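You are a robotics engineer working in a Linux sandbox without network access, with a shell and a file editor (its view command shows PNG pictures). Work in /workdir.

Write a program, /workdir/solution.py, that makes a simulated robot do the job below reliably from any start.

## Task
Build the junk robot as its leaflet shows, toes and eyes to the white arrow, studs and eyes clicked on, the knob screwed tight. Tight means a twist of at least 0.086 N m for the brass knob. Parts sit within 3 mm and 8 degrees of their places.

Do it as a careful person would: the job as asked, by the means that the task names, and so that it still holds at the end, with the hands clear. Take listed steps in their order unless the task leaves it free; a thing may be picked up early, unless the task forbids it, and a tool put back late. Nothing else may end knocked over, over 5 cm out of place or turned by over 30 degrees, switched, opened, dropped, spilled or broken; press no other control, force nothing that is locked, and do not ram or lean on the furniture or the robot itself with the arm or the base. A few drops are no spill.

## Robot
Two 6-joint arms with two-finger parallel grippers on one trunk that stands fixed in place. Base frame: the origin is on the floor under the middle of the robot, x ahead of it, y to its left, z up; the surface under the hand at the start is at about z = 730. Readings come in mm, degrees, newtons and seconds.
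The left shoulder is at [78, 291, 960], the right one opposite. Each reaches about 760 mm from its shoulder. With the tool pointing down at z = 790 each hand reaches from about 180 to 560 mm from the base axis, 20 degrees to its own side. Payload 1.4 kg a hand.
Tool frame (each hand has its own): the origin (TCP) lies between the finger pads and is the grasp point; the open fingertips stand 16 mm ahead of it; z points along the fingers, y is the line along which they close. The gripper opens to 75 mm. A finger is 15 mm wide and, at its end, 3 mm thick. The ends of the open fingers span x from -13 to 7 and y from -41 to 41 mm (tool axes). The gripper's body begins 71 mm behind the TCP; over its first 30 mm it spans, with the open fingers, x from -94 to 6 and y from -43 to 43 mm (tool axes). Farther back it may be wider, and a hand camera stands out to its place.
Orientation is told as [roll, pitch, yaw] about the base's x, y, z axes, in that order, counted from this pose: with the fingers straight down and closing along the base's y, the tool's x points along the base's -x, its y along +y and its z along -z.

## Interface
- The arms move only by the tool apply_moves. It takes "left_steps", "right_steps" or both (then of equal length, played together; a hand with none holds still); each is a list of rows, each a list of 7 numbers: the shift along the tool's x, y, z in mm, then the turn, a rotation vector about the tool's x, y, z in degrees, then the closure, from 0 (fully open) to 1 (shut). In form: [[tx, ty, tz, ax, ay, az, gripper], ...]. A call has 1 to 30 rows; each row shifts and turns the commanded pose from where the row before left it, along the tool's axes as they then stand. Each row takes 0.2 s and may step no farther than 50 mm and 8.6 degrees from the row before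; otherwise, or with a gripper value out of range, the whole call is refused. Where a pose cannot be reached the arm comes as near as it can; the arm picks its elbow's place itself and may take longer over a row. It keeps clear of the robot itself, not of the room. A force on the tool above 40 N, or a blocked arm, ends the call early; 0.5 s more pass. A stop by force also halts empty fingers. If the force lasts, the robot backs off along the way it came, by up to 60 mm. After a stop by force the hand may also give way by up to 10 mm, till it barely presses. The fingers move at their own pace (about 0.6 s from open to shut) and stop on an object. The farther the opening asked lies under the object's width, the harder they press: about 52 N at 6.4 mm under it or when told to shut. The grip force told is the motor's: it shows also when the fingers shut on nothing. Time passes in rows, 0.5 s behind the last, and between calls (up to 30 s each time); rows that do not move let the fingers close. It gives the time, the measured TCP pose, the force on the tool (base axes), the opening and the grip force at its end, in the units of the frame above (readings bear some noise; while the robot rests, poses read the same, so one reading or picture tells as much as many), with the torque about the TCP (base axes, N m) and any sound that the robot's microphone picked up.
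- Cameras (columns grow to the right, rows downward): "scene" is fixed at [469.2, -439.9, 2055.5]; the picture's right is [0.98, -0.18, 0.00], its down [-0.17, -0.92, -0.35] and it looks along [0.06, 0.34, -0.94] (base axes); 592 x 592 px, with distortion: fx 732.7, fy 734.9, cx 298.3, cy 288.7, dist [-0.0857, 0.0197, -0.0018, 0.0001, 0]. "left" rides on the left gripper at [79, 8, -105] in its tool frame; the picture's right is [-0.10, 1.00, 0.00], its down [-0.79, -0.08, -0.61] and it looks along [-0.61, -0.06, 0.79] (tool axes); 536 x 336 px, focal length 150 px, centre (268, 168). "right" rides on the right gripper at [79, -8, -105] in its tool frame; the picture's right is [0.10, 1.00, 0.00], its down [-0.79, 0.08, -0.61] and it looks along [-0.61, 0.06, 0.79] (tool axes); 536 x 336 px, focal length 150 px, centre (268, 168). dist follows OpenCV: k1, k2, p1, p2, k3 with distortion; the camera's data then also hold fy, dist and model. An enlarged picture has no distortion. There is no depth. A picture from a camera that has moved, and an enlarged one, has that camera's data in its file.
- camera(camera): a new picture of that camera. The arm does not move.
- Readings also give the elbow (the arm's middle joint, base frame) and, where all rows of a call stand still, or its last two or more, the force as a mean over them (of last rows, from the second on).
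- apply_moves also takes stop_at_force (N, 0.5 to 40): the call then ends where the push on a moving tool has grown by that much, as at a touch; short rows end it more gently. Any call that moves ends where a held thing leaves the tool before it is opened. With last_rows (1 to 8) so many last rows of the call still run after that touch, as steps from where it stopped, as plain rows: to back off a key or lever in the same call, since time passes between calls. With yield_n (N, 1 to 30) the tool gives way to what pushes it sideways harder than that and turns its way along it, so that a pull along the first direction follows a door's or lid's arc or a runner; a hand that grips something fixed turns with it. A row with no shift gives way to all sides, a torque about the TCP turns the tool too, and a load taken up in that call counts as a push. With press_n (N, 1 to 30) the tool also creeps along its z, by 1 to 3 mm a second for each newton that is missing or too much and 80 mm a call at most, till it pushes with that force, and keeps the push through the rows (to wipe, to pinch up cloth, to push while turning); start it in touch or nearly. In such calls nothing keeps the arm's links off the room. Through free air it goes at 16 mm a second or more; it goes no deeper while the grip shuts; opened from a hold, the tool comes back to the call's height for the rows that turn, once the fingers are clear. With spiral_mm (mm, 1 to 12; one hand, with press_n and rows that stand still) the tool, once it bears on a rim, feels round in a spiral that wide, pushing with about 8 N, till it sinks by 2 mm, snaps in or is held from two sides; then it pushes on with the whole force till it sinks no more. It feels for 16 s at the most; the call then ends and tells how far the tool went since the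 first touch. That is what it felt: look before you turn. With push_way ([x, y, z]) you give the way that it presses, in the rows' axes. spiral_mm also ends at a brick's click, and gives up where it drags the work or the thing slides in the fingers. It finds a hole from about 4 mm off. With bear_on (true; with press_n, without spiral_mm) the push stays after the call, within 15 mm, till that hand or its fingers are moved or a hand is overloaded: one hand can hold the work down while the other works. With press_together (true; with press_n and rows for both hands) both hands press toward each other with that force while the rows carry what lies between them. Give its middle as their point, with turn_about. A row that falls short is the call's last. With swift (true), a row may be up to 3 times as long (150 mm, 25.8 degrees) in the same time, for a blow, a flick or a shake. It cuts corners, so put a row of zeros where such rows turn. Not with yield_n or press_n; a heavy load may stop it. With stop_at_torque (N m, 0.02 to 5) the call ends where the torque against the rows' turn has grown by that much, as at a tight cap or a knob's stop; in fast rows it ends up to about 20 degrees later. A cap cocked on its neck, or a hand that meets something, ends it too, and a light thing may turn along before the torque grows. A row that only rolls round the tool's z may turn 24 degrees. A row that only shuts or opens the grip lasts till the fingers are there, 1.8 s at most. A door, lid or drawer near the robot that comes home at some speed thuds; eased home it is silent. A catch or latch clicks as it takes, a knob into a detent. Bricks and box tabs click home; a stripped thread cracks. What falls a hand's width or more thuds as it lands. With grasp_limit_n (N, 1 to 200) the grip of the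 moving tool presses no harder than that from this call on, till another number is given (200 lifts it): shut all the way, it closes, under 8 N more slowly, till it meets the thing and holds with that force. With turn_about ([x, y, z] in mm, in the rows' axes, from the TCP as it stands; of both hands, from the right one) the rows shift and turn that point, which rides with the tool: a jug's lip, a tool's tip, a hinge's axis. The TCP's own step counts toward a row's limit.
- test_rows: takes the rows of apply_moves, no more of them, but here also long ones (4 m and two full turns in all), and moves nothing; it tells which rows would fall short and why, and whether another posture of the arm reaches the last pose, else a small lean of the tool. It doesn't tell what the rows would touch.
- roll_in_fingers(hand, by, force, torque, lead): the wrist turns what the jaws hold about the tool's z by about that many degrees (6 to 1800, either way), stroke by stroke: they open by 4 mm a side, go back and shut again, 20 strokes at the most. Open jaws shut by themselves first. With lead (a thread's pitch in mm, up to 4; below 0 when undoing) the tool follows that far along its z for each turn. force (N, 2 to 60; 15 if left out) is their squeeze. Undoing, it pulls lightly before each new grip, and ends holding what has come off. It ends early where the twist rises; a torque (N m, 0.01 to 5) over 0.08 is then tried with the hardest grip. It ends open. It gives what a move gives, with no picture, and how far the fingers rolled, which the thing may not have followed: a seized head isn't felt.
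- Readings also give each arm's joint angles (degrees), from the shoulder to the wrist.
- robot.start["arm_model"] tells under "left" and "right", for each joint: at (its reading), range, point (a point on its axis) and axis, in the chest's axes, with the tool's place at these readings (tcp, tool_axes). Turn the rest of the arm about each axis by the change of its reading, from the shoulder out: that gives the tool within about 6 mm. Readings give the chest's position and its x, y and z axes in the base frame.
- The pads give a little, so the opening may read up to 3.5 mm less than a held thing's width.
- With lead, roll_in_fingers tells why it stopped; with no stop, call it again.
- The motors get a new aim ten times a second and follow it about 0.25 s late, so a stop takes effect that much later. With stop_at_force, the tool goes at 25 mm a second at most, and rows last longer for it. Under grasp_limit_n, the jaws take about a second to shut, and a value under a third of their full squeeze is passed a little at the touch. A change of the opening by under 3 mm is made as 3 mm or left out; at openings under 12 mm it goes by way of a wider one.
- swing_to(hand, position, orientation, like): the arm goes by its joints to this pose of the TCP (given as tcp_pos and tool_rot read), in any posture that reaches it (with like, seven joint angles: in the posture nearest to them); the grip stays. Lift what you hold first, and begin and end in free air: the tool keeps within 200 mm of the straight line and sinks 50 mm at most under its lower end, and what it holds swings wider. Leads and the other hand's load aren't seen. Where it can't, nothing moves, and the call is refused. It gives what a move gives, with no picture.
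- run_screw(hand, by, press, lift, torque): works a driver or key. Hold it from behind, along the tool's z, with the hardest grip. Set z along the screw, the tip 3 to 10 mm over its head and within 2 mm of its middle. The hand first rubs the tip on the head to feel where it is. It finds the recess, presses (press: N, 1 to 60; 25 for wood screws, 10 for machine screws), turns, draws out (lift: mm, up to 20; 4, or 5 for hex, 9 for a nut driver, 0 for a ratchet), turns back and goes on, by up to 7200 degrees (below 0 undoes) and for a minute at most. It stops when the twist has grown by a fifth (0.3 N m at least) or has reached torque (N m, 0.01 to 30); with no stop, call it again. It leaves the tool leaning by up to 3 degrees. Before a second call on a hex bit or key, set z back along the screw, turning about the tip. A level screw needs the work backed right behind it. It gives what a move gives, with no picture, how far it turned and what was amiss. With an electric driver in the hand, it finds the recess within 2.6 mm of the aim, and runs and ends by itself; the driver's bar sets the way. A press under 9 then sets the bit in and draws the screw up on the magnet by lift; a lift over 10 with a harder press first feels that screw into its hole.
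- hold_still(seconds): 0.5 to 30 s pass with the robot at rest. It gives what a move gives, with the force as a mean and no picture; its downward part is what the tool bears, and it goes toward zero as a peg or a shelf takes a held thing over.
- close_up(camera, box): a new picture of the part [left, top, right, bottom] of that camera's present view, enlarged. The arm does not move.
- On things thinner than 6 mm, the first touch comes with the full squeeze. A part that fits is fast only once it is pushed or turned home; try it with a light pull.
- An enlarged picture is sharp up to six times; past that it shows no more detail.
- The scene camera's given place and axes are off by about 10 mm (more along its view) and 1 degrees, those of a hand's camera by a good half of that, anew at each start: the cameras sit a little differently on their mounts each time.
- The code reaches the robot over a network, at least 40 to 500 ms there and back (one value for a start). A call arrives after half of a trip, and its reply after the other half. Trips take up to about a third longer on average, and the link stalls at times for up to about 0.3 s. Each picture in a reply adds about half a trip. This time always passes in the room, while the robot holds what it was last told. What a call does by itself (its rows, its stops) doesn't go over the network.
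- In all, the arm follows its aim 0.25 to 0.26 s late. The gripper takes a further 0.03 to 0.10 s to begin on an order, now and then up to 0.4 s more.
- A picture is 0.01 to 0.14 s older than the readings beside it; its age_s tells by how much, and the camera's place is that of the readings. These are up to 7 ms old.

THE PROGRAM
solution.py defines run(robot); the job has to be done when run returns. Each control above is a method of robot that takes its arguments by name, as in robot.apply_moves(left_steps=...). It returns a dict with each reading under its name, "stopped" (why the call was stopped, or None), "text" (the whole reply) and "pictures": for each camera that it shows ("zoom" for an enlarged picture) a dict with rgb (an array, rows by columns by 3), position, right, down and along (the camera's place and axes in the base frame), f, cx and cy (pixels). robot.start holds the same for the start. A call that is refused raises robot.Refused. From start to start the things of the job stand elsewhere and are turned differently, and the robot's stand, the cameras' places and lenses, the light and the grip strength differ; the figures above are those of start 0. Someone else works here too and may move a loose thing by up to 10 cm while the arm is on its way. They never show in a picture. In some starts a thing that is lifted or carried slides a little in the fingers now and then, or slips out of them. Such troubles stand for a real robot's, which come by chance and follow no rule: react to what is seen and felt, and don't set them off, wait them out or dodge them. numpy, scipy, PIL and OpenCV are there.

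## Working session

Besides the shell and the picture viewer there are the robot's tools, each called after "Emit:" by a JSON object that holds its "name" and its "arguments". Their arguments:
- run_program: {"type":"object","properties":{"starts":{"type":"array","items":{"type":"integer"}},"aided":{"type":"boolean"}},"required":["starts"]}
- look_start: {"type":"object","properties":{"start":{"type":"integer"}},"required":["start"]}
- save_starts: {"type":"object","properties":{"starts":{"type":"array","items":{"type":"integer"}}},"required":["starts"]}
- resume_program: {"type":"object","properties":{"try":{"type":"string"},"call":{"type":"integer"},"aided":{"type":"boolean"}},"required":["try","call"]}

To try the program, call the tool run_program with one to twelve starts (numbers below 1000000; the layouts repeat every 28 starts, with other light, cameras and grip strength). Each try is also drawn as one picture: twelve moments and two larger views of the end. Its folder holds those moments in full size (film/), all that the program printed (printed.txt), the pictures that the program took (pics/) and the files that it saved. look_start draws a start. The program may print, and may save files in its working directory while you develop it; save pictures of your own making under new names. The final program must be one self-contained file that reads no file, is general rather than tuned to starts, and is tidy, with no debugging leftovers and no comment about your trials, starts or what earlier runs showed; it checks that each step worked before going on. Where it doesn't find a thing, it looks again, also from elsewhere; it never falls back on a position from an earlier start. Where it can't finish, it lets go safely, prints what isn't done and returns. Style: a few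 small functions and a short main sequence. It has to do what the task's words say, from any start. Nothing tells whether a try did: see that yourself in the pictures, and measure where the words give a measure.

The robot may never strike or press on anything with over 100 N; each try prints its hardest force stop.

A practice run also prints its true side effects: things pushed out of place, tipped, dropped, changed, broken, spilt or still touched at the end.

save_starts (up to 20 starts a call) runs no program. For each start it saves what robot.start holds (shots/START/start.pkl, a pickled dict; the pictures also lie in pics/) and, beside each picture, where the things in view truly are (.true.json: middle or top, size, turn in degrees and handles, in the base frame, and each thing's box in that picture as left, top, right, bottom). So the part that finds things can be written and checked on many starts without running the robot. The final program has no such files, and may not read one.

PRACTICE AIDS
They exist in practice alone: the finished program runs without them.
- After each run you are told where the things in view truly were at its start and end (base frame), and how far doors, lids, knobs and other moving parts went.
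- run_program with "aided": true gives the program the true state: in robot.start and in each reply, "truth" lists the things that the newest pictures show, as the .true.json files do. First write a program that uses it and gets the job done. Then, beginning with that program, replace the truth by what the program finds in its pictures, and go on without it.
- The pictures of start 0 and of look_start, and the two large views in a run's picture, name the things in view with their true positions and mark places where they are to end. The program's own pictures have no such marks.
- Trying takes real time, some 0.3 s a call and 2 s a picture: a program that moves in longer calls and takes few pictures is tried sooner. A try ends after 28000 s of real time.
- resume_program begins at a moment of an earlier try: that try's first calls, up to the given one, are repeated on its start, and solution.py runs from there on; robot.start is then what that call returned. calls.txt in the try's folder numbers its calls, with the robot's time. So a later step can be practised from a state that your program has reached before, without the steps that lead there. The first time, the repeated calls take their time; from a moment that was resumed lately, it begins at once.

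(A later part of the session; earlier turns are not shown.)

```bash
cd /workdir/dev; cat src/1_geo.py src/7_cell.py src/9d_job.py
```

```text
"""Build the junk robot. Lengths are in mm, angles in radians, poses are 4 x 4 matrices."""
from contextlib import suppress
from copy import copy
from functools import cache

import cv2
import numpy as np
from scipy.linalg import block_diag
from scipy.spatial import ConvexHull
from scipy.spatial.transform import Rotation

DEG = np.pi / 180
X, Y, Z = EYE = np.eye(3)
DOWN = np.diag([-1.0, 1.0, -1.0])
RANDOM = np.random.default_rng(0)


class Trouble(Exception):
    """A step did not work out."""


class Blocked(Trouble):
    """An arm cannot go where it should."""


# ---------------------------------------------------------------- geometry

def norm(v):
    return np.sqrt(np.square(v).sum(-1))


def unit(v):
    return v / (norm(v)[..., None] + 1e-12)


def rot(v):
    return cv2.Rodrigues(np.asarray(v, float))[0]


def rotvec(R):
    return Rotation.from_matrix(R).as_rotvec()


def pose(R=EYE, p=(0, 0, 0)):
    T = np.eye(4)
    T[:3, :3], T[:3, 3] = R, p
    return T


def shift(p):
    return pose(EYE, p)


def inv(T):
    return pose(T[:3, :3].T, -T[:3, 3] @ T[:3, :3])


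def rigid(T):
    """T without the rounding errors that products heap up."""
    R = T[:3, :3]
    return pose(1.5 * R - 0.5 * R @ R.T @ R, T[:3, 3])


def apply(T, points):
    return np.asarray(points) @ T[:3, :3].T + T[:3, 3]


def about(centre, turn):
    """The motion that turns by a rotation vector about a point."""
    R = rot(turn)
    return pose(R, centre - R @ centre)


def twisted(T, x):
    """T shifted by x[:3] and turned about its own origin by x[3:]."""
    return pose(rot(x[3:]) @ T[:3, :3], T[:3, 3] + x[:3])


def twist(A, B):
    """The x for which twisted(A, x) is B."""
    return np.r_[B[:3, 3] - A[:3, 3], rotvec(B[:3, :3] @ A[:3, :3].T)]


def arccos(c):
    return np.arccos(np.minimum(np.maximum(c, -1), 1))


def angle(a, b):
    return arccos((unit(a) * unit(b)).sum(-1))


def heading(v):
    return np.arctan2(v[1], v[0])


def wrap(a):
    return (a + np.pi) % (2 * np.pi) - np.pi
# ---------------------------------------------------------------- the workplace

OPEN = 16.0
FIRM = 200
TIGHT = 0.086
HOME = 1.8


class Part(Body):
    """One of the things of the job; it is sure once the pictures leave no doubt about how it lies."""

    def __init__(self, kind):
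        super().__init__(kind, None)
        self.regrips, self.doubts, self.sure = 0, 0, False


class Cell:
    """The robot and what it knows of the things around it."""

    def __init__(self, robot):
        self.scene, self.arms = Camera(robot, "scene"), []
        self.parts = [Part(k) for k in (STAND, SHOE, SHOE, REEL, REEL, CHINA, CHINA, TIN, STUD, STUD, COG, LIMB, LIMB,
                                        COLLAR, HEAD, EYEBALL, EYEBALL, DOME, BLUE, KNOB)]
        self.stand, self.tin, self.head = (next(p for p in self.parts if p.shape is k) for k in (STAND, TIN, HEAD))
        self.arms += [Arm(robot, side, self.arms) for side in ("left", "right")]
        self.board, self.easel, self.site, self.fixed = None, None, None, []
        self.seats, self.phantoms, self.changed, self.patience = leaflet(self), [], False, 30

    def other(self, arm):
        return self.arms[arm is self.arms[0]]

    def resting(self, *but):
        return [p for p in self.parts if p.T is not None and p not in but and all(p is not a.held for a in self.arms)]

    def built(self, *but):
        return [p for p in self.resting(*but) if p.rides(self.stand)]

    def loose(self, *kinds):
        return [p for p in self.resting(self.stand) if not p.carrier and p.shape in (kinds or [p.shape])]

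    def obstacles(self, arm, *but):
        return [arm.trunk] + self.fixed + self.resting(*but)

    def screens(self):
        """All that may hide something from a camera."""
        bodies = [p for p in self.parts if p.T is not None] + [self.board, self.arms[0].trunk]
        for arm in self.arms:
            for body in arm.whole(laden=False):
                body.attach(arm.camera)
                bodies.append(body)
        return bodies


def margins(arm, q, obstacles):
    """An arm's clearance from things and, apart from that, from the robot itself with its wide berth."""
    gaps, wide = clearances(arm.bodies(q), obstacles, 15).min(0), np.array([b.berth > 15 for b in obstacles])
    return np.array([gaps[~wide].min(), gaps[wide].min()])


def way_is_free(arm, a, b, obstacles, slack):
    """Whether the straight way between two postures keeps clear; near its ends, slack will do."""
    length = abs(b - a) @ [450, 400, 350, 240, 170, 130]
    for t in RANDOM.permutation(np.linspace(0, 1, int(length / 28) + 3)[1:-1]):
        wanted = np.minimum(slack[0] + t * length / 15, slack[1] + (1 - t) * length / 15).clip(max=14)
        if (margins(arm, a + t * (b - a), obstacles) < wanted).any():
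            return False
    return True


def escape(arm, q, obstacles, legs=3):
    """Postures on a way from q out into the open, in a few straight legs."""
    def gaps_at(posture):
        return clearances(arm.bodies(posture), obstacles, OPEN)

    def want(gaps):
        return OPEN - gaps[:, ~wide].min() + max(8 - gaps[:, wide].min(), 0) / 2

    T, wide, start = arm.tool(q), np.array([b.berth > 15 for b in obstacles]), gaps_at(q)
    back, trials = -T[:3, 2], [(want(start) + 2, [q])]
    along = (T @ arm.hold)[:3, 2] if arm.held else T[:3, 0] * np.sign(T[2, 0])
    aside = unit(np.cross(Z, T[:3, 3] - arm.shoulder))
    ways = [back, Z, back + Z, back * [1, 1, 0.1], along, along + back, back - along, aside, -aside, X, X + Z]
    for way in unit(np.array(ways)) if legs and want(start) > 0 else ():
        path, gaps, least, harm = [q], start, start, 0
        while want(gaps) > 0 and len(path) < 14 and harm + 0.3 * len(path) < min(cost for cost, _ in trials):
            path = path + [arm.solve(shift(way * 10 * len(path)) @ T)]
            if leeway(path[-1]) < min(leeway(q), -DEG):
                break
            gaps = gaps_at(path[-1])
            least = np.minimum(least, gaps)
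            harm = 5 * (np.minimum(start, np.where(wide, 2, 8)) - least).max(initial=0)
            trials += [(want(gaps) + 0.3 * len(path) + harm, path)] * int(want(gaps) < want(start))
    path = min(trials, key=lambda t: t[0])[1]
    return path + escape(arm, path[-1], obstacles, legs - 1)[1:] if len(path) > 1 else path


def step_aside(arm, q, attempt):
    """A posture near q: at first one straight above it, later also one drawn in or shifted at random."""
    choice = RANDOM.integers(3) * (attempt > 7)
    if choice == 1:
        tucked = np.r_[q[0], RANDOM.uniform([-60, -10, 0], [0, 40, 60]) * DEG, q[4:] * RANDOM.uniform(0.5, 1)]
        return q + RANDOM.uniform(0.1, 1) * (tucked - q)
    way = RANDOM.normal(0, 45, 3) if choice else Z * RANDOM.uniform(20, min(50 + 25 * attempt, 240))
    return arm.solve(shift(way) @ arm.tool(q))


def route(arm, start, goal, obstacles):
    """Joint waypoints from one posture to another around the obstacles, or None. Ways grow from both ends until they meet."""
    def branch(path):
        return path, margins(arm, path[-1], obstacles) - 2

    def joins(a, b):
        return way_is_free(arm, a[0][-1], b[0][-1], obstacles, (a[1], b[1]))

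    trees = [branch([start])], [branch([goal])]
    if joins(trees[0][0], trees[1][0]):
        return [goal]
    for attempt in range(500):
        own, other = trees[attempt % 2], trees[1 - attempt % 2]
        parent = own[RANDOM.integers(len(own)) * (attempt > 20)]
        new = branch(parent[0] + [step_aside(arm, parent[0][-1], attempt)])
        if leeway(new[0][-1]) > 0 and (new[1] >= np.minimum(12, parent[1])).all() and joins(parent, new):
            own.append(new)
            for partner in other[:1] + other[1:][-2:]:
                if joins(new, partner):
                    return (new[0] + partner[0][::-1])[::1 - attempt % 2 * 2][1:]
    return None


def move(cell, arm, goal):
    """Take an arm to a posture, round all that is in its way."""
    if goal is arm.q:
        return
    other, way = cell.other(arm).whole(), None
    obstacles = cell.obstacles(arm) + other
    if clearance(arm.whole(goal), other) > -15:
        out, home = escape(arm, arm.q, obstacles), escape(arm, goal, obstacles)[::-1]
        way = route(arm, out[-1], home[0], obstacles)
    if way is None:
        raise Blocked(f"no free way for the {arm.side} arm")
    arm.bias = arm.bias * np.exp(-(norm(goal - arm.q) / 0.5) ** 2)
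    for leg, pace in ((out[1:], 10), (way, 25 if arm.held else 33), (home[1:], 10)):
        if leg:
            arm.glide(leg, pace)


def travel(cell, arm, goal):
    """Take an arm to a posture; the other arm makes room where it has to."""
    try:
        move(cell, arm, goal)
    except Blocked:
        move(cell, cell.other(arm), folded(cell, cell.other(arm)))
        move(cell, arm, goal)


def set_fingers(cell, arm, opening):
    """Open or shut the empty fingers, in a place where they meet nothing on their way."""
    for attempt in range(200 * (abs(opening - arm.opening) > 1)):
        q, obstacles = step_aside(arm, arm.q, attempt) if attempt else arm.q, cell.obstacles(arm)
        sweep = [finger for gap in np.linspace(arm.gap, opening, 6) for finger in fingers(arm.tool(q), gap)]
        if clearance(sweep, obstacles[1:]) > 10 and (not attempt or leeway(q) > 0 and clearance(arm.bodies(q), obstacles) > 10):
            travel(cell, arm, q)
            return arm.grip(opening)
    if abs(opening - arm.opening) > 1:
        raise Blocked(f"no room for the {arm.side} fingers")


def folded(cell, arm):
    """The posture in which an arm is at its side, out of the scene camera's view of the board."""
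    postures = [np.array([swing * arm.sign, -25, 25, 70, 0, 0]) * DEG for swing in range(75, 0, -15)]
    return next((q for q in postures if clearance(arm.bodies(q), [arm.trunk] + cell.fixed) > 10), postures[-1])


def park(cell, *arms):
    for arm in arms or cell.arms:
        if abs(folded(cell, arm) - arm.q).max() > 3 * DEG:
            travel(cell, arm, folded(cell, arm))


def aiming(arm, target, distance, bearing, lean, dip=0.0):
    """The posture whose camera looks at a target from a distance, the tool leaning toward a bearing."""
    R = rot(Z * bearing) @ rot(-Y * lean) @ DOWN
    sight = R @ rot(Y * dip) @ arm.mount[:3, 2]
    return arm.solve(pose(R, target - distance * sight - R @ arm.mount[:3, 3]))


def measure_mount(arm):
    """Find where a hand's camera truly sits, from its pictures of the fingers."""
    def attempt(_):
        return [fit([view], pair, {lens: doubt * spread(1, 0.09)}, [Body(HAND, shift(Z * 2))], reaches).min()
                for (view, pair), doubt, reaches in zip(shots, (6, 2), ((70, 20, 8, 3), (20, 8, 4, 3)))][-1]

    lens, shots = Body(None, arm.mount), []
    lens.gain = arm.camera.gain
    for opening in (25, 70):
        arm.grip(opening)
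        shots.append((arm.camera.view(apply(arm.T, [0, 0, 4]), 36), fingers(np.eye(4), arm.gap)))
        shots[-1][0].camera = lens
    keep_best([lens], attempt, range(5))
    arm.mount = lens.T
    arm.refresh()


def learn_errors(arm):
    """Fit the arm's error model to the places where its camera was found."""
    scale = np.r_[25, 25, 3, [3 * DEG] * 6, np.array([0.01, 2, 3, 6, 6, 0.01]) * DEG, spread(1, 0.4)]

    def misses(x):
        return np.array([twist(arm.links(q, x * scale)[-1] @ arm.mount, T) / spread(1, 0.23) for q, T in arm.sightings])

    x = arm.errors / scale
    for _ in range(4):
        now = misses(x)
        trust = 1 / np.sqrt(1 + (norm(now) / max(2 * np.median(norm(now)), 3)) ** 4)[:, None]
        J = np.array([((misses(x + 1e-3 * e) - now) * trust).ravel() / 1e-3 for e in np.eye(len(x))])
        x = x - np.linalg.solve(J @ J.T + np.eye(len(x)), J @ (now * trust).ravel() + x)
    arm.errors, arm.bias = x * scale, np.zeros(6)
    arm.refresh()


def calibrate(cell, arm):
    """Look at the board from many sides and learn how the arm's readings are off."""
    def sighting(doubt):
        reach, free = int(view.f * doubt / 60) + 7, {arm.camera: doubt * spread(1, 0.17)}
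        return np.sort(fit([view], marks, free, cell.screens(), (reach, reach // 3, 4, 3)))[-6:].mean()

    marks, wanted = [cell.board] + cell.resting(), 12
    park(cell, cell.other(arm))
    for _ in range(2000):
        known = len(arm.sightings)
        target = apply(cell.board.T, RANDOM.uniform([-130, -80, 0], [130, 80, 0]))
        bearing = heading(target - arm.shoulder) + (known > 1) * RANDOM.uniform(0.2, 1.3) * (-1) ** (known // 3)
        q = aiming(arm, target, RANDOM.uniform(220, 420), bearing, RANDOM.uniform(-15, 25 + 40 * (known > 2)) * DEG,
                   RANDOM.uniform(15, 35) * DEG)
        berth = 70 if known < 3 else 35
        if leeway(q) < 2 * DEG or clearance(arm.bodies(q), cell.obstacles(arm), berth) < berth:
            continue
        travel(cell, arm, q)
        view = arm.camera.view(target, 170)
        if known < 2:
            balance(cell, view)
        if keep_best([arm.camera], sighting, [16 if known == 0 else 6 if known < 4 else 3] * 4, 0.6) > 0.5:
            arm.sightings.append((arm.q, arm.camera.T))
            learn_errors(arm)
            arm.trunk.T = about(arm.shoulder, Z * arm.errors[3] / 2) @ shift(arm.errors[:3])
        if len(arm.sightings) == wanted:
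            log(arm.errors[:3], arm.errors[3:15] / DEG, arm.errors[15:18], arm.errors[18:] / DEG)
            return
    raise Trouble(f"the {arm.side} camera does not find the board")


def snap(*a):
    pass


def log(*a):
    print(*[np.round(x, 2) if isinstance(x, (float, np.ndarray)) else x for x in a], flush=True)
def leaflet(cell):
    """The seats, in the leaflet's order."""
    stand, tin, head = cell.stand, cell.tin, cell.head
    return [*[Seat(kind, stand, (x, 0, z), 98.2 - z) for kind, z in ((SHOE, 16), (REEL, 28), (CHINA, 60)) for x in (-19, 19)],
            Seat(TIN, stand, (0, 0, 74), 24.2),
            *[Seat(STUD, tin, (x, 0, 70), 7) for x in (-29, 29)],
            Seat(COG, tin, (0, -22, 42), 15, FRONT),
            *[Seat(LIMB, tin, (37 * s, 0, 49), 20, rot(Z * s * np.pi / 2) @ FRONT) for s in (-1, 1)],
            Seat(COLLAR, tin, (0, 0, 70), 94.4), Seat(HEAD, tin, (0, 0, 82), 82.4),
            *[Seat(EYEBALL, head, (x, -18, 23), 7, FRONT) for x in (12.5, -12.5)],
            *[Seat(kind, tin, (0, 0, z), 164.4 - z) for kind, z in ((DOME, 118), (BLUE, 140), (KNOB, 154))]]


def get_ready(cell):
    """Find the board, learn how the cameras and the arms are off, and find the parts."""
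    find_board(cell)
    for arm in cell.arms:
        arm.resync()
        measure_mount(arm)
    persist(cell, park)
    align_scene(cell)
    for arm in cell.arms:
        persist(cell, calibrate, arm)
    persist(cell, look_round, [part.shape for part in cell.parts])


def persist(cell, step, *arguments):
    """Try a step until it has worked, shunning the postures in which it failed."""
    for arm in cell.arms:
        arm.mishaps = []
    for _ in range(np.clip(cell.patience, 2, 8)):
        try:
            for arm in cell.arms:
                arm.resync()
            free_hands(cell)
            return step(cell, *arguments)
        except Exception as trouble:
            print(f"Trying again: {trouble}")
            cell.changed, cell.patience = True, cell.patience - 1
            for arm in cell.arms:
                arm.mishaps.append(arm.q)
    raise Trouble("too many mishaps")


def agenda(seats):
    """The seats in order; those whose parts may have shifted meanwhile come up again."""
    head, knob = next(seat for seat in seats if seat.kind is HEAD), seats[-1]
    return seats[:-3] + [head] + seats[-3:] + [head, knob] * 2 + [seat for seat in seats if seat.kind in (COG, LIMB)]


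def run(robot):
    cell = Cell(robot)
    steps = agenda(cell.seats)
    try:
        get_ready(cell)
        while steps:
            persist(cell, mount, steps[0])
            steps.pop(0)
        print("The junk robot is built.")
    except Trouble as trouble:
        print(f"Giving up ({trouble}). Not done:", ", ".join(seat.kind.name for seat in cell.seats if seat in steps))
    with suppress(Trouble):
        persist(cell, park)
```

```bash
cd /workdir/dev; cat src/9c_seat.py
```

```text
# ---------------------------------------------------------------- putting parts on

def look_at_work(cell, arm, seat):
    """Measure, with both hands' cameras, how the held part stands to its peg. Returns whether both pictures bear that out."""
    def attempt(variant):
        lost, slip = variant
        for view in views * lost:
            fit([view], bodies[1:], {view.camera: spread(3.5, 0.3)}, cell.screens(), (70, 24, 8, 4))
        if slip:
            part.T = slipped(arm, *slip)
            fit(views, [part], {part: slipping(arm, 1.3)}, cell.screens(), (24, 10, 5))
        fit(views, bodies, free, cell.screens(), (10, 5, 3, 3))
        matches = [agreement(view, body, cell.screens()) for view in views for body in bodies[:2]]
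        return 0.6 * min(matches) + 0.4 * np.mean(matches) - 0.02 * bool(slip) - 0.05 * lost

    part, watcher = arm.held, cell.other(arm)
    views = [a.camera.view(part.T[:3, 3], 55 if part.shape is TIN else 34) for a in (arm, watcher)]
    bodies = [part, seat.host] + cell.built(seat.host)
    if fit(views[:1], [part], {part: slipping(arm, 0.4)}, cell.screens(), (12, 5, 3))[0] < 0.3:
        check_hold(cell, arm)
    swivel = {cell.head: flat(0.01, 8)} if seat.host is cell.head else {}
    fit(views, bodies, {arm.camera: spread(0.8, 0.25)} | swivel, cell.screens(), (35, 12, 6) if swivel else (20, 6))
    free = {part: spread(0.5, 0.4 if part.shape is TIN else 1), arm.camera: spread(0.5, 0.1),
            watcher.camera: spread(0.8, 0.1), cell.head if swivel else cell.stand: flat(0.01, 0.7)}
    score = keep_best(list(free), attempt, [(lost, slip) for slip in SLIPS for lost in (0, 1)], 0.44)
    arm.believe_camera()
    log("  work", score, seat.from_tip(part), np.cross(seat.at()[:3, 2], part.T[:3, 2]) / DEG, arm.force)
    snap("work", cell, views, bodies)
    return score > 0.33


def squared(part, seat, out):
    """The pose on the seat's axis that is nearest to how the part is turned now."""
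    T = seat.at(out)
    return T @ pose(rot(Z * heading((inv(T) @ part.T)[:, 0]))) if part.shape.swing else T


def bring(cell, grip, seat):
    """Carry the held part to just off the tip of its peg. Returns how far out it is to be let go."""
    arm, part = grip.arm, grip.arm.held
    cost, turn, release = mountings(cell, grip, part, seat)
    log("  mounting", cost, release)
    if turn is None:
        raise Trouble(f"the {part.shape.name} cannot be seated as it is held")
    postures = [arm.solve(seat.at(out) @ turn @ grip.local) for out in (seat.peg + 12, release)]
    if turn[2, 2] < 0:
        part.T = part.shape.flipped(part.T, Y)
    tip = seat.at(seat.peg)[:3, 3]
    with suppress(Blocked):
        watch(cell, arm, postures, tip)
    travel(cell, arm, postures[0])
    watch(cell, arm, postures, tip)
    check_hold(cell, arm)
    for a in (cell.other(arm), arm):
        locate_hand(cell, a, tip)
    return release


def line_up(cell, arm, seat):
    """Trim the wrist until a stroke of one joint takes the held part onto the peg. Returns that stroke for a mm."""
    part = arm.held
    holes = [-19 * X, 19 * X] if part.shape is TIN else [0 * X]
    for n in range(7):
        seen = look_at_work(cell, arm, seat)
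        at, before, axis = seat.from_tip(part), arm.q, seat.at()[:3, 2]
        stroke, way = arm.stroke(arm.q, arm.hold[:3, 3], -axis)
        if n < 3 and (norm(at[:2]) > 9 or at[2] > 20 or angle(axis, part.T[:3, 2]) > 2.5 * DEG):
            arm.go(shift(-13 * way) @ squared(part, seat, seat.peg) @ inv(arm.hold), 8)
            continue
        goal = arm.solve(squared(part, seat, seat.peg - 0.5) @ inv(arm.hold)) - stroke * max(at[2], 6)
        arm.trim(arm.tool(goal), apply(arm.hold, holes), way, 0.35 + 0.2 * (n > 0), 4)
        if arm.q is before or n > 2 and not seen:
            break
    if not seen:
        raise Trouble(f"the {seat.kind.name} and its peg do not show as expected")
    return stroke


def on_peg(seat, at):
    return -at[2] > {KNOB: 2, STUD: 2.5, EYEBALL: 4.1}.get(seat.kind, 3.5) and norm(at[:2]) < 3.5 - at[2] / 15


def coax(arm, seat):
    """Push the held part gently onto its peg, wiggling it; an eye toward the rod, so that the head does not turn."""
    way = unit(seat.at(2)[:3, 3] - apply(seat.host.T, Z * seat.local[2, 3])) if seat.level else Z
    arm.push(-way * (2.8 if seat.level else 5), arm.hold[:3, 3], 1.4 if seat.level else 2.5)


def ease_off(cell, arm, seat, stroke, rest):
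    """Draw the hand back while the other's camera has the host pushed off its rest; rocking back would shake the part off."""
    for _ in range(4):
        lean = (apply(cell.other(arm).camera.T, rest) - seat.host.centre) @ seat.at()[:3, 2]
        log("  lean", lean)
        if lean < 1.2 or not on_peg(seat, seat.from_tip(arm.held)):
            return
        arm.glide([arm.q - stroke * min(lean, 2.5)], 3, False)
        look_at_work(cell, arm, seat)


def thread(cell, arm, seat):
    """Start the held part onto its peg: by strokes of one joint, and by coaxing where it sticks."""
    for _ in range(4):
        stroke, at = line_up(cell, arm, seat), seat.from_tip(arm.held)
        rest = apply(inv(cell.other(arm).camera.T), seat.host.centre)
        for n in range(5):
            if n < 2 or at[2] > 1.5:
                arm.glide([arm.q + stroke * (at[2] + min(seat.peg - 1.5, 8) + n / 2)], 4, False)
            else:
                coax(arm, seat)
            look_at_work(cell, arm, seat)
            before, at = at, seat.from_tip(arm.held)
            if on_peg(seat, at) and seat.kind is EYEBALL:
                ease_off(cell, arm, seat, stroke, rest)
                at, rest = seat.from_tip(arm.held), apply(inv(cell.other(arm).camera.T), seat.host.centre)
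            if on_peg(seat, at):
                return
            if norm(at[:2]) > 1.6 + abs(at[2]) / 5 or n > 1 and at[2] > before[2] - 0.4:
                break
        arm.glide([arm.q - stroke * (14 - at[2])], 6, False)
    raise Trouble(f"the {seat.kind.name} does not go onto its peg")


def askew(seat, part):
    """By how much a part on a seat has to be turned to face the front."""
    return heading((inv(part.T) @ seat.at())[:, 0])


def slide(cell, arm, seat, release):
    """Move the held part along its peg until it is about so far out, coaxing it where it sticks."""
    part, most = arm.held, 20
    wanted = release - seat.peg + (8 if seat.kind is KNOB else 1 if seat.level else 5)
    for beyond in (3, 4, 7, 7, 10):
        at = seat.from_tip(part)
        if at[2] < wanted or not on_peg(seat, at):
            break
        step = min(at[2] - wanted + beyond, most)
        arm.go(squared(part, seat, seat.peg + at[2] - step) @ inv(arm.hold), 6, free=False)
        look_at_work(cell, arm, seat)
        most = 99 if at[2] - seat.from_tip(part)[2] > 0.6 * step else 20
        if most == 20 and seat.from_tip(part)[2] > wanted + 3 and not seat.level:
            coax(arm, seat)
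            look_at_work(cell, arm, seat)
    if seat.kind in (SHOE, HEAD):
        if abs(askew(seat, part)) > 3 * DEG:
            arm.circle(part.T[:3, 3], askew(seat, part), 8)
        arm.trim(seat.at() @ inv(arm.hold), apply(arm.hold, [20 * X, -20 * X]), Z, 0.9, 100)


def drive_home(cell, arm, seat, release):
    """Work the held part down its peg as its kind needs it."""
    with suppress(Trouble):
        if seat.kind not in (STUD, EYEBALL):
            slide(cell, arm, seat, release)
        for force, wiggle in ((24, 0), (33, 2)):
            if seat.kind is STUD and not arm.clicks:
                arm.push(-Z * force, arm.hold[:3, 3], wiggle)


def leave(cell, arm, seat):
    """Let go of the held part on its peg."""
    seat.part, seat.fast = arm.held, seat.kind in (STUD, EYEBALL) and arm.clicks > 0
    out = np.clip(seat.peg + seat.from_tip(arm.held)[2], 0, seat.peg if seat.level or seat.kind is KNOB else 1.5)
    if seat.kind is EYEBALL:
        arm.grip(0, grasp_limit_n=2)
    let_go(cell, arm, seat.host)
    withdraw(cell, arm)
    seat.part.T = squared(seat.part, seat, out) if seat.kind.plain else seat.at(out)


def press(cell, seat):
    """Click a stud home under the fingertips."""
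    def cost(arm, T):
        poses = shift(Z * 22) @ T, T
        return arm.strain(np.array(poses)).mean() + (1 + T[2, 2]) + max(4 * np.exp(-tip_room(cell, arm, P, 4, stud) / 3) for P in poses)

    stud = seat.part
    trials = [(arm, fingertips_at(arm, apply(stud.T, 11 * Z), RANDOM.uniform(0, 60), 40)) for arm in cell.arms * 150]
    arm, T = min(trials, key=lambda t: cost(*t))
    if cost(arm, T) > 4:
        raise Trouble("no hand can press the stud")
    T, arm.clicks = hover(cell, arm, stud, shift(T[:3, 2] * [-3, -3, 0]) @ T, 4), 0
    arm.go(shift(-4 * Z) @ T, 5, free=False)
    for force in (24, 31, 36):
        if not arm.clicks:
            arm.push(-Z * force, Z * 16)
    seat.fast, seat.pressed = arm.clicks > 0, True
    log("  pressed", arm.clicks, apply(inv(stud.T), apply(arm.T, Z * 16)))
    snap("press", cell, [arm.camera.view(stud.centre, 40)], [stud])
    arm.go(shift(Z * 22) @ T, 8)


def pinch(cell, seat):
    """Click an eye home by squeezing it and the head between the fingers."""
    head, middle = cell.head, apply(seat.local, -12 * Z)
    grips = [Grip(arm, tool_on(middle, bearing, lean), 49) for arm in cell.arms for bearing in (90, 270) for lean in range(-90, 91, 5)]
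    costs = [grip.arm.strain(shift(Z * 25) @ head.T @ grip.local) for grip in grips]
    costs = [cost + (crowding(cell, grip, head.T, head) if cost < np.inf else 0) for cost, grip in zip(costs, grips)]
    if min(costs) == np.inf:
        raise Trouble("no hand can pinch the eye")
    grip = grips[np.argmin(costs)]
    reach_for(cell, grip, head)
    grip.arm.clicks = 0
    grip.arm.grip(0, grasp_limit_n=FIRM)
    log("  pinch", grip.arm.side, min(costs), grip.arm.gap)
    seat.fast, seat.pressed = grip.arm.clicks > 0, abs(grip.arm.gap - 45.3) < 0.9
    grip.arm.grip(66)
    withdraw(cell, grip.arm)


def twirl(cell, grip, knob, turn, squeeze, pace):
    """Give the knob one stroke; the squeeze limits the twist, as the pads slip. Returns the twist read at its end."""
    arm = grip.arm
    arm.trim(knob.T @ grip.local, [Z * 12], Z, 2, 2.5)
    arm.grip(0, grasp_limit_n=squeeze)
    torque = arm.circle(knob.T[:3, 3], turn, pace, -1.3 * turn)[arm.side + "_moment"][2]
    arm.grip(grip.width + 16)
    done = heading((inv(knob.T) @ arm.T @ inv(grip.local))[:, 0])
    log("  stroke", squeeze, done / DEG, torque)
    arm.glide([arm.solve(knob.T @ pose(rot(Z * t)) @ grip.local) for t in np.linspace(done, 0, 6)[1:]], 38)
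    measure(cell, arm, knob, 1.0)
    return torque


def screw(cell, seat):
    """Run the knob down in a light grip until it sinks no more, then tighten it in short firm strokes."""
    knob, outs, light, firm = seat.part, [np.inf] * 3, [], []
    grip, turn = turning_grip(cell, knob, -130 * DEG)
    if grip is None:
        raise Trouble("no grip turns the knob")
    reach_for(cell, grip, knob)
    while len(outs) < 6 or outs[-1] < outs[-3] + turn / 20:
        light.append(twirl(cell, grip, knob, turn, 8, 32))
        outs.append(seat.peg + seat.from_tip(knob)[2])
        log("  out", outs[-1])
    for squeeze in range(28, 44, 2):
        if not seat.fast and outs[-1] < 3:
            firm.append(twirl(cell, grip, knob, max(turn, -30 * DEG), squeeze, 10) - min(np.median(light), 0.03))
            locate_hand(cell, grip.arm, cell.tin.centre)
            measure(cell, grip.arm, knob, 1.0)
            seat.fast = len(firm) > 1 and min(firm[-2:]) > TIGHT and np.mean(firm[-2:]) > 1.35 * TIGHT
    withdraw(cell, grip.arm)


def put_on(cell, grip, seat):
    """Take the held part onto its peg and leave it there."""
    arm, release = grip.arm, bring(cell, grip, seat)
    thread(cell, arm, seat)
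    drive_home(cell, arm, seat, release)
    at = seat.from_tip(arm.held)
    if seat.kind is not STUD and not arm.clicks and not on_peg(seat, at * [0.6, 0.6, 1] - 1.5 * Z):
        arm.go(shift(seat.at()[:3, 2] * (14 - at[2])) @ arm.T, 6, free=False)
        raise Trouble(f"the {seat.kind.name} has come off its peg")
    leave(cell, arm, seat)


def misfit(cell, seat):
    """Look at the part on a seat: how far out along the peg it is, and by how much it is turned."""
    def attempt(start):
        body.T = seat.at(start[0]) @ pose(rot(Z * start[1] * DEG))
        free = {body: spread_in(body.T, [0.3, 0.3, 1.5], [1, 1, 6])} | {view.camera: spread(0.2, 0.03) for view in views}
        score = fit(views, [body] + built, free, reaches=(18, 6, 3))[0]
        return score * np.sqrt(colour_match(views, body, built)) - abs(start[1]) / 3000

    part, body, built = seat.part, Body(seat.kind, None), cell.built(seat.part)
    most = {SHOE: 180, HEAD: 180, LIMB: 100}.get(seat.kind, 0)
    spins = [0] + [sense * spin for spin in range(15, most, 20) for sense in (-1, 1)]
    for outs in [[0]] + [np.arange(0, seat.peg + 2, 4)] * 2:
        middle, views = apply(seat.at(np.mean(outs)), part.shape.centre), []
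        for _ in range(2):
            views.append(look_at(cell, middle, part.shape.radius + 18 + max(outs) / 2, part, views))
        for view in views:
            keep_best([view.camera], lambda doubt: fit([view], built, {view.camera: doubt * spread(0.6, 0.15)}, [part],
                                                       (10 * doubt, 6, 3)).sum() - doubt / 50, (1, 3))
        starts = [(out, spin) for out in outs for spin in spins[:5]] + [(0, spin) for spin in spins[5:]]
        score = keep_best([body] + [view.camera for view in views], attempt, starts, 0.55)
        off = inv(seat.at()) @ body.T
        log("  seat", score, off[:3, 3], rotvec(off[:3, :3]) / DEG)
        snap("seat", cell, views, [body] + built)
        if score > 0.33:
            part.T = seat.at(off[2, 3] * (seat.level or off[2, 3] > HOME)) @ pose(rot(Z * heading(off[:, 0]) * (part is not cell.tin)))
            return off[2, 3], 0 if part.shape.plain else heading(off[:, 0])
    search_for(cell, seat)
    raise Trouble(f"the {seat.kind.name} does not show on its peg")


def search_for(cell, seat):
    """Free a seat if its part is found to lie elsewhere."""
    part, local, known = seat.part, seat.part.local, len(cell.loose(seat.kind))
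    part.carrier = part.local = None
    try:
        look_round(cell, [seat.kind])
    finally:
        if part.T is not None and part.sure and len(cell.loose(seat.kind)) > known:
            seat.part, seat.pressed = None, False
        else:
            part.carrier, part.local = seat.host, local


def adjust(cell, seat):
    """Take hold of a part on its peg again and move it home."""
    part = seat.part
    if seat.kind in (SHOE, HEAD) and abs(askew(seat, part)) > 8 * DEG:
        grip = turning_grip(cell, part, askew(seat, part))[0]
    else:
        grip = min(free_grips(cell, part, 6), key=lambda g: g[0], default=(0, None))[1]
    seat.play = min(seat.play + DEG, 6.5 * DEG)
    if grip:
        pick(cell, grip, part)
        drive_home(cell, grip.arm, seat, 0)
        leave(cell, grip.arm, seat)


def fetch(cell, seat):
    """Get a part for a seat into a hand, so held that it can be put on."""
    for _ in range(8):
        if cell.changed:
            look_round(cell, [seat.kind])
        part, grip, place = next_move(cell, seat)
        if grip is None and part.regrips > 1 and awkwardness(cell, part, part.T) + seat.kind.tilt(part.T) < 0.7:
            raise Trouble(f"no hand can seat the {seat.kind.name}")
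        if grip is None:
            bring_near(cell, part)
            continue
        lift(cell, grip, part)
        if place is None:
            return grip
        lay_down(cell, grip.arm, place)
    raise Trouble(f"no way to take the {seat.kind.name}")


def prepare(cell, seat):
    """Arrange the work for a seat. The stand is turned for the eyes early, as the head covers the lid that turns it."""
    if seat.kind is TIN:
        cell.site = cell.stand.T[:3, 3]
        gather(cell)
    elif seat.kind in (STUD, COG, LIMB):
        turn_stand(cell, best_turn(cell, seat))
    elif seat.kind is COLLAR:
        turn_stand(cell, best_turn(cell, Seat(EYEBALL, cell.tin, (0, -18, 105), 7, FRONT)))


def mount(cell, seat):
    """Bring a part onto a seat and see to it that it is home."""
    finish = {STUD: press, EYEBALL: pinch, KNOB: screw}.get(seat.kind, adjust)
    if cell.changed:
        look_round(cell, [seat.kind])
    if not seat.part:
        prepare(cell, seat)
        put_on(cell, fetch(cell, seat), seat)
        if finish is not adjust and not seat.fast:
            finish(cell, seat)
    for _ in range(4):
        if seat.fast:
            seat.part.T = squared(seat.part, seat, 0)
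            return
        out, turn = misfit(cell, seat)
        if out < HOME and abs(turn) < seat.play if finish is adjust else seat.pressed and out < 0.7:
            return
        finish(cell, seat)
        if seat.kind is HEAD:
            cell.seats[-1].fast = False
    raise Trouble(f"the {seat.kind.name} is not home")


def set_down(cell, arm):
    """Lay the held part on the board: as it should lie or, failing that, as it is held."""
    holds = [(0, Grip(arm, inv(arm.hold), arm.gap))]
    for rests in (None, [DOWN @ arm.hold[:3, :3]]):
        grip, place = way_aside(cell, arm.held, holds, rests)
        if grip:
            return lay_down(cell, arm, place)
    raise Trouble(f"no free place for the {arm.held.shape.name}")


def free_hands(cell):
    """Let go safely of whatever the hands still hold."""
    for arm in cell.arms:
        if arm.opening == 0:
            arm.grip(0)
            if arm.held not in (None, cell.stand) and arm.gap < 2:
                arm.held.carrier = arm.held.local = arm.held = None
            if arm.held is cell.stand:
                let_go(cell, arm)
            elif arm.held:
                set_down(cell, arm)
            else:
                arm.grip(arm.gap + 14)
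```

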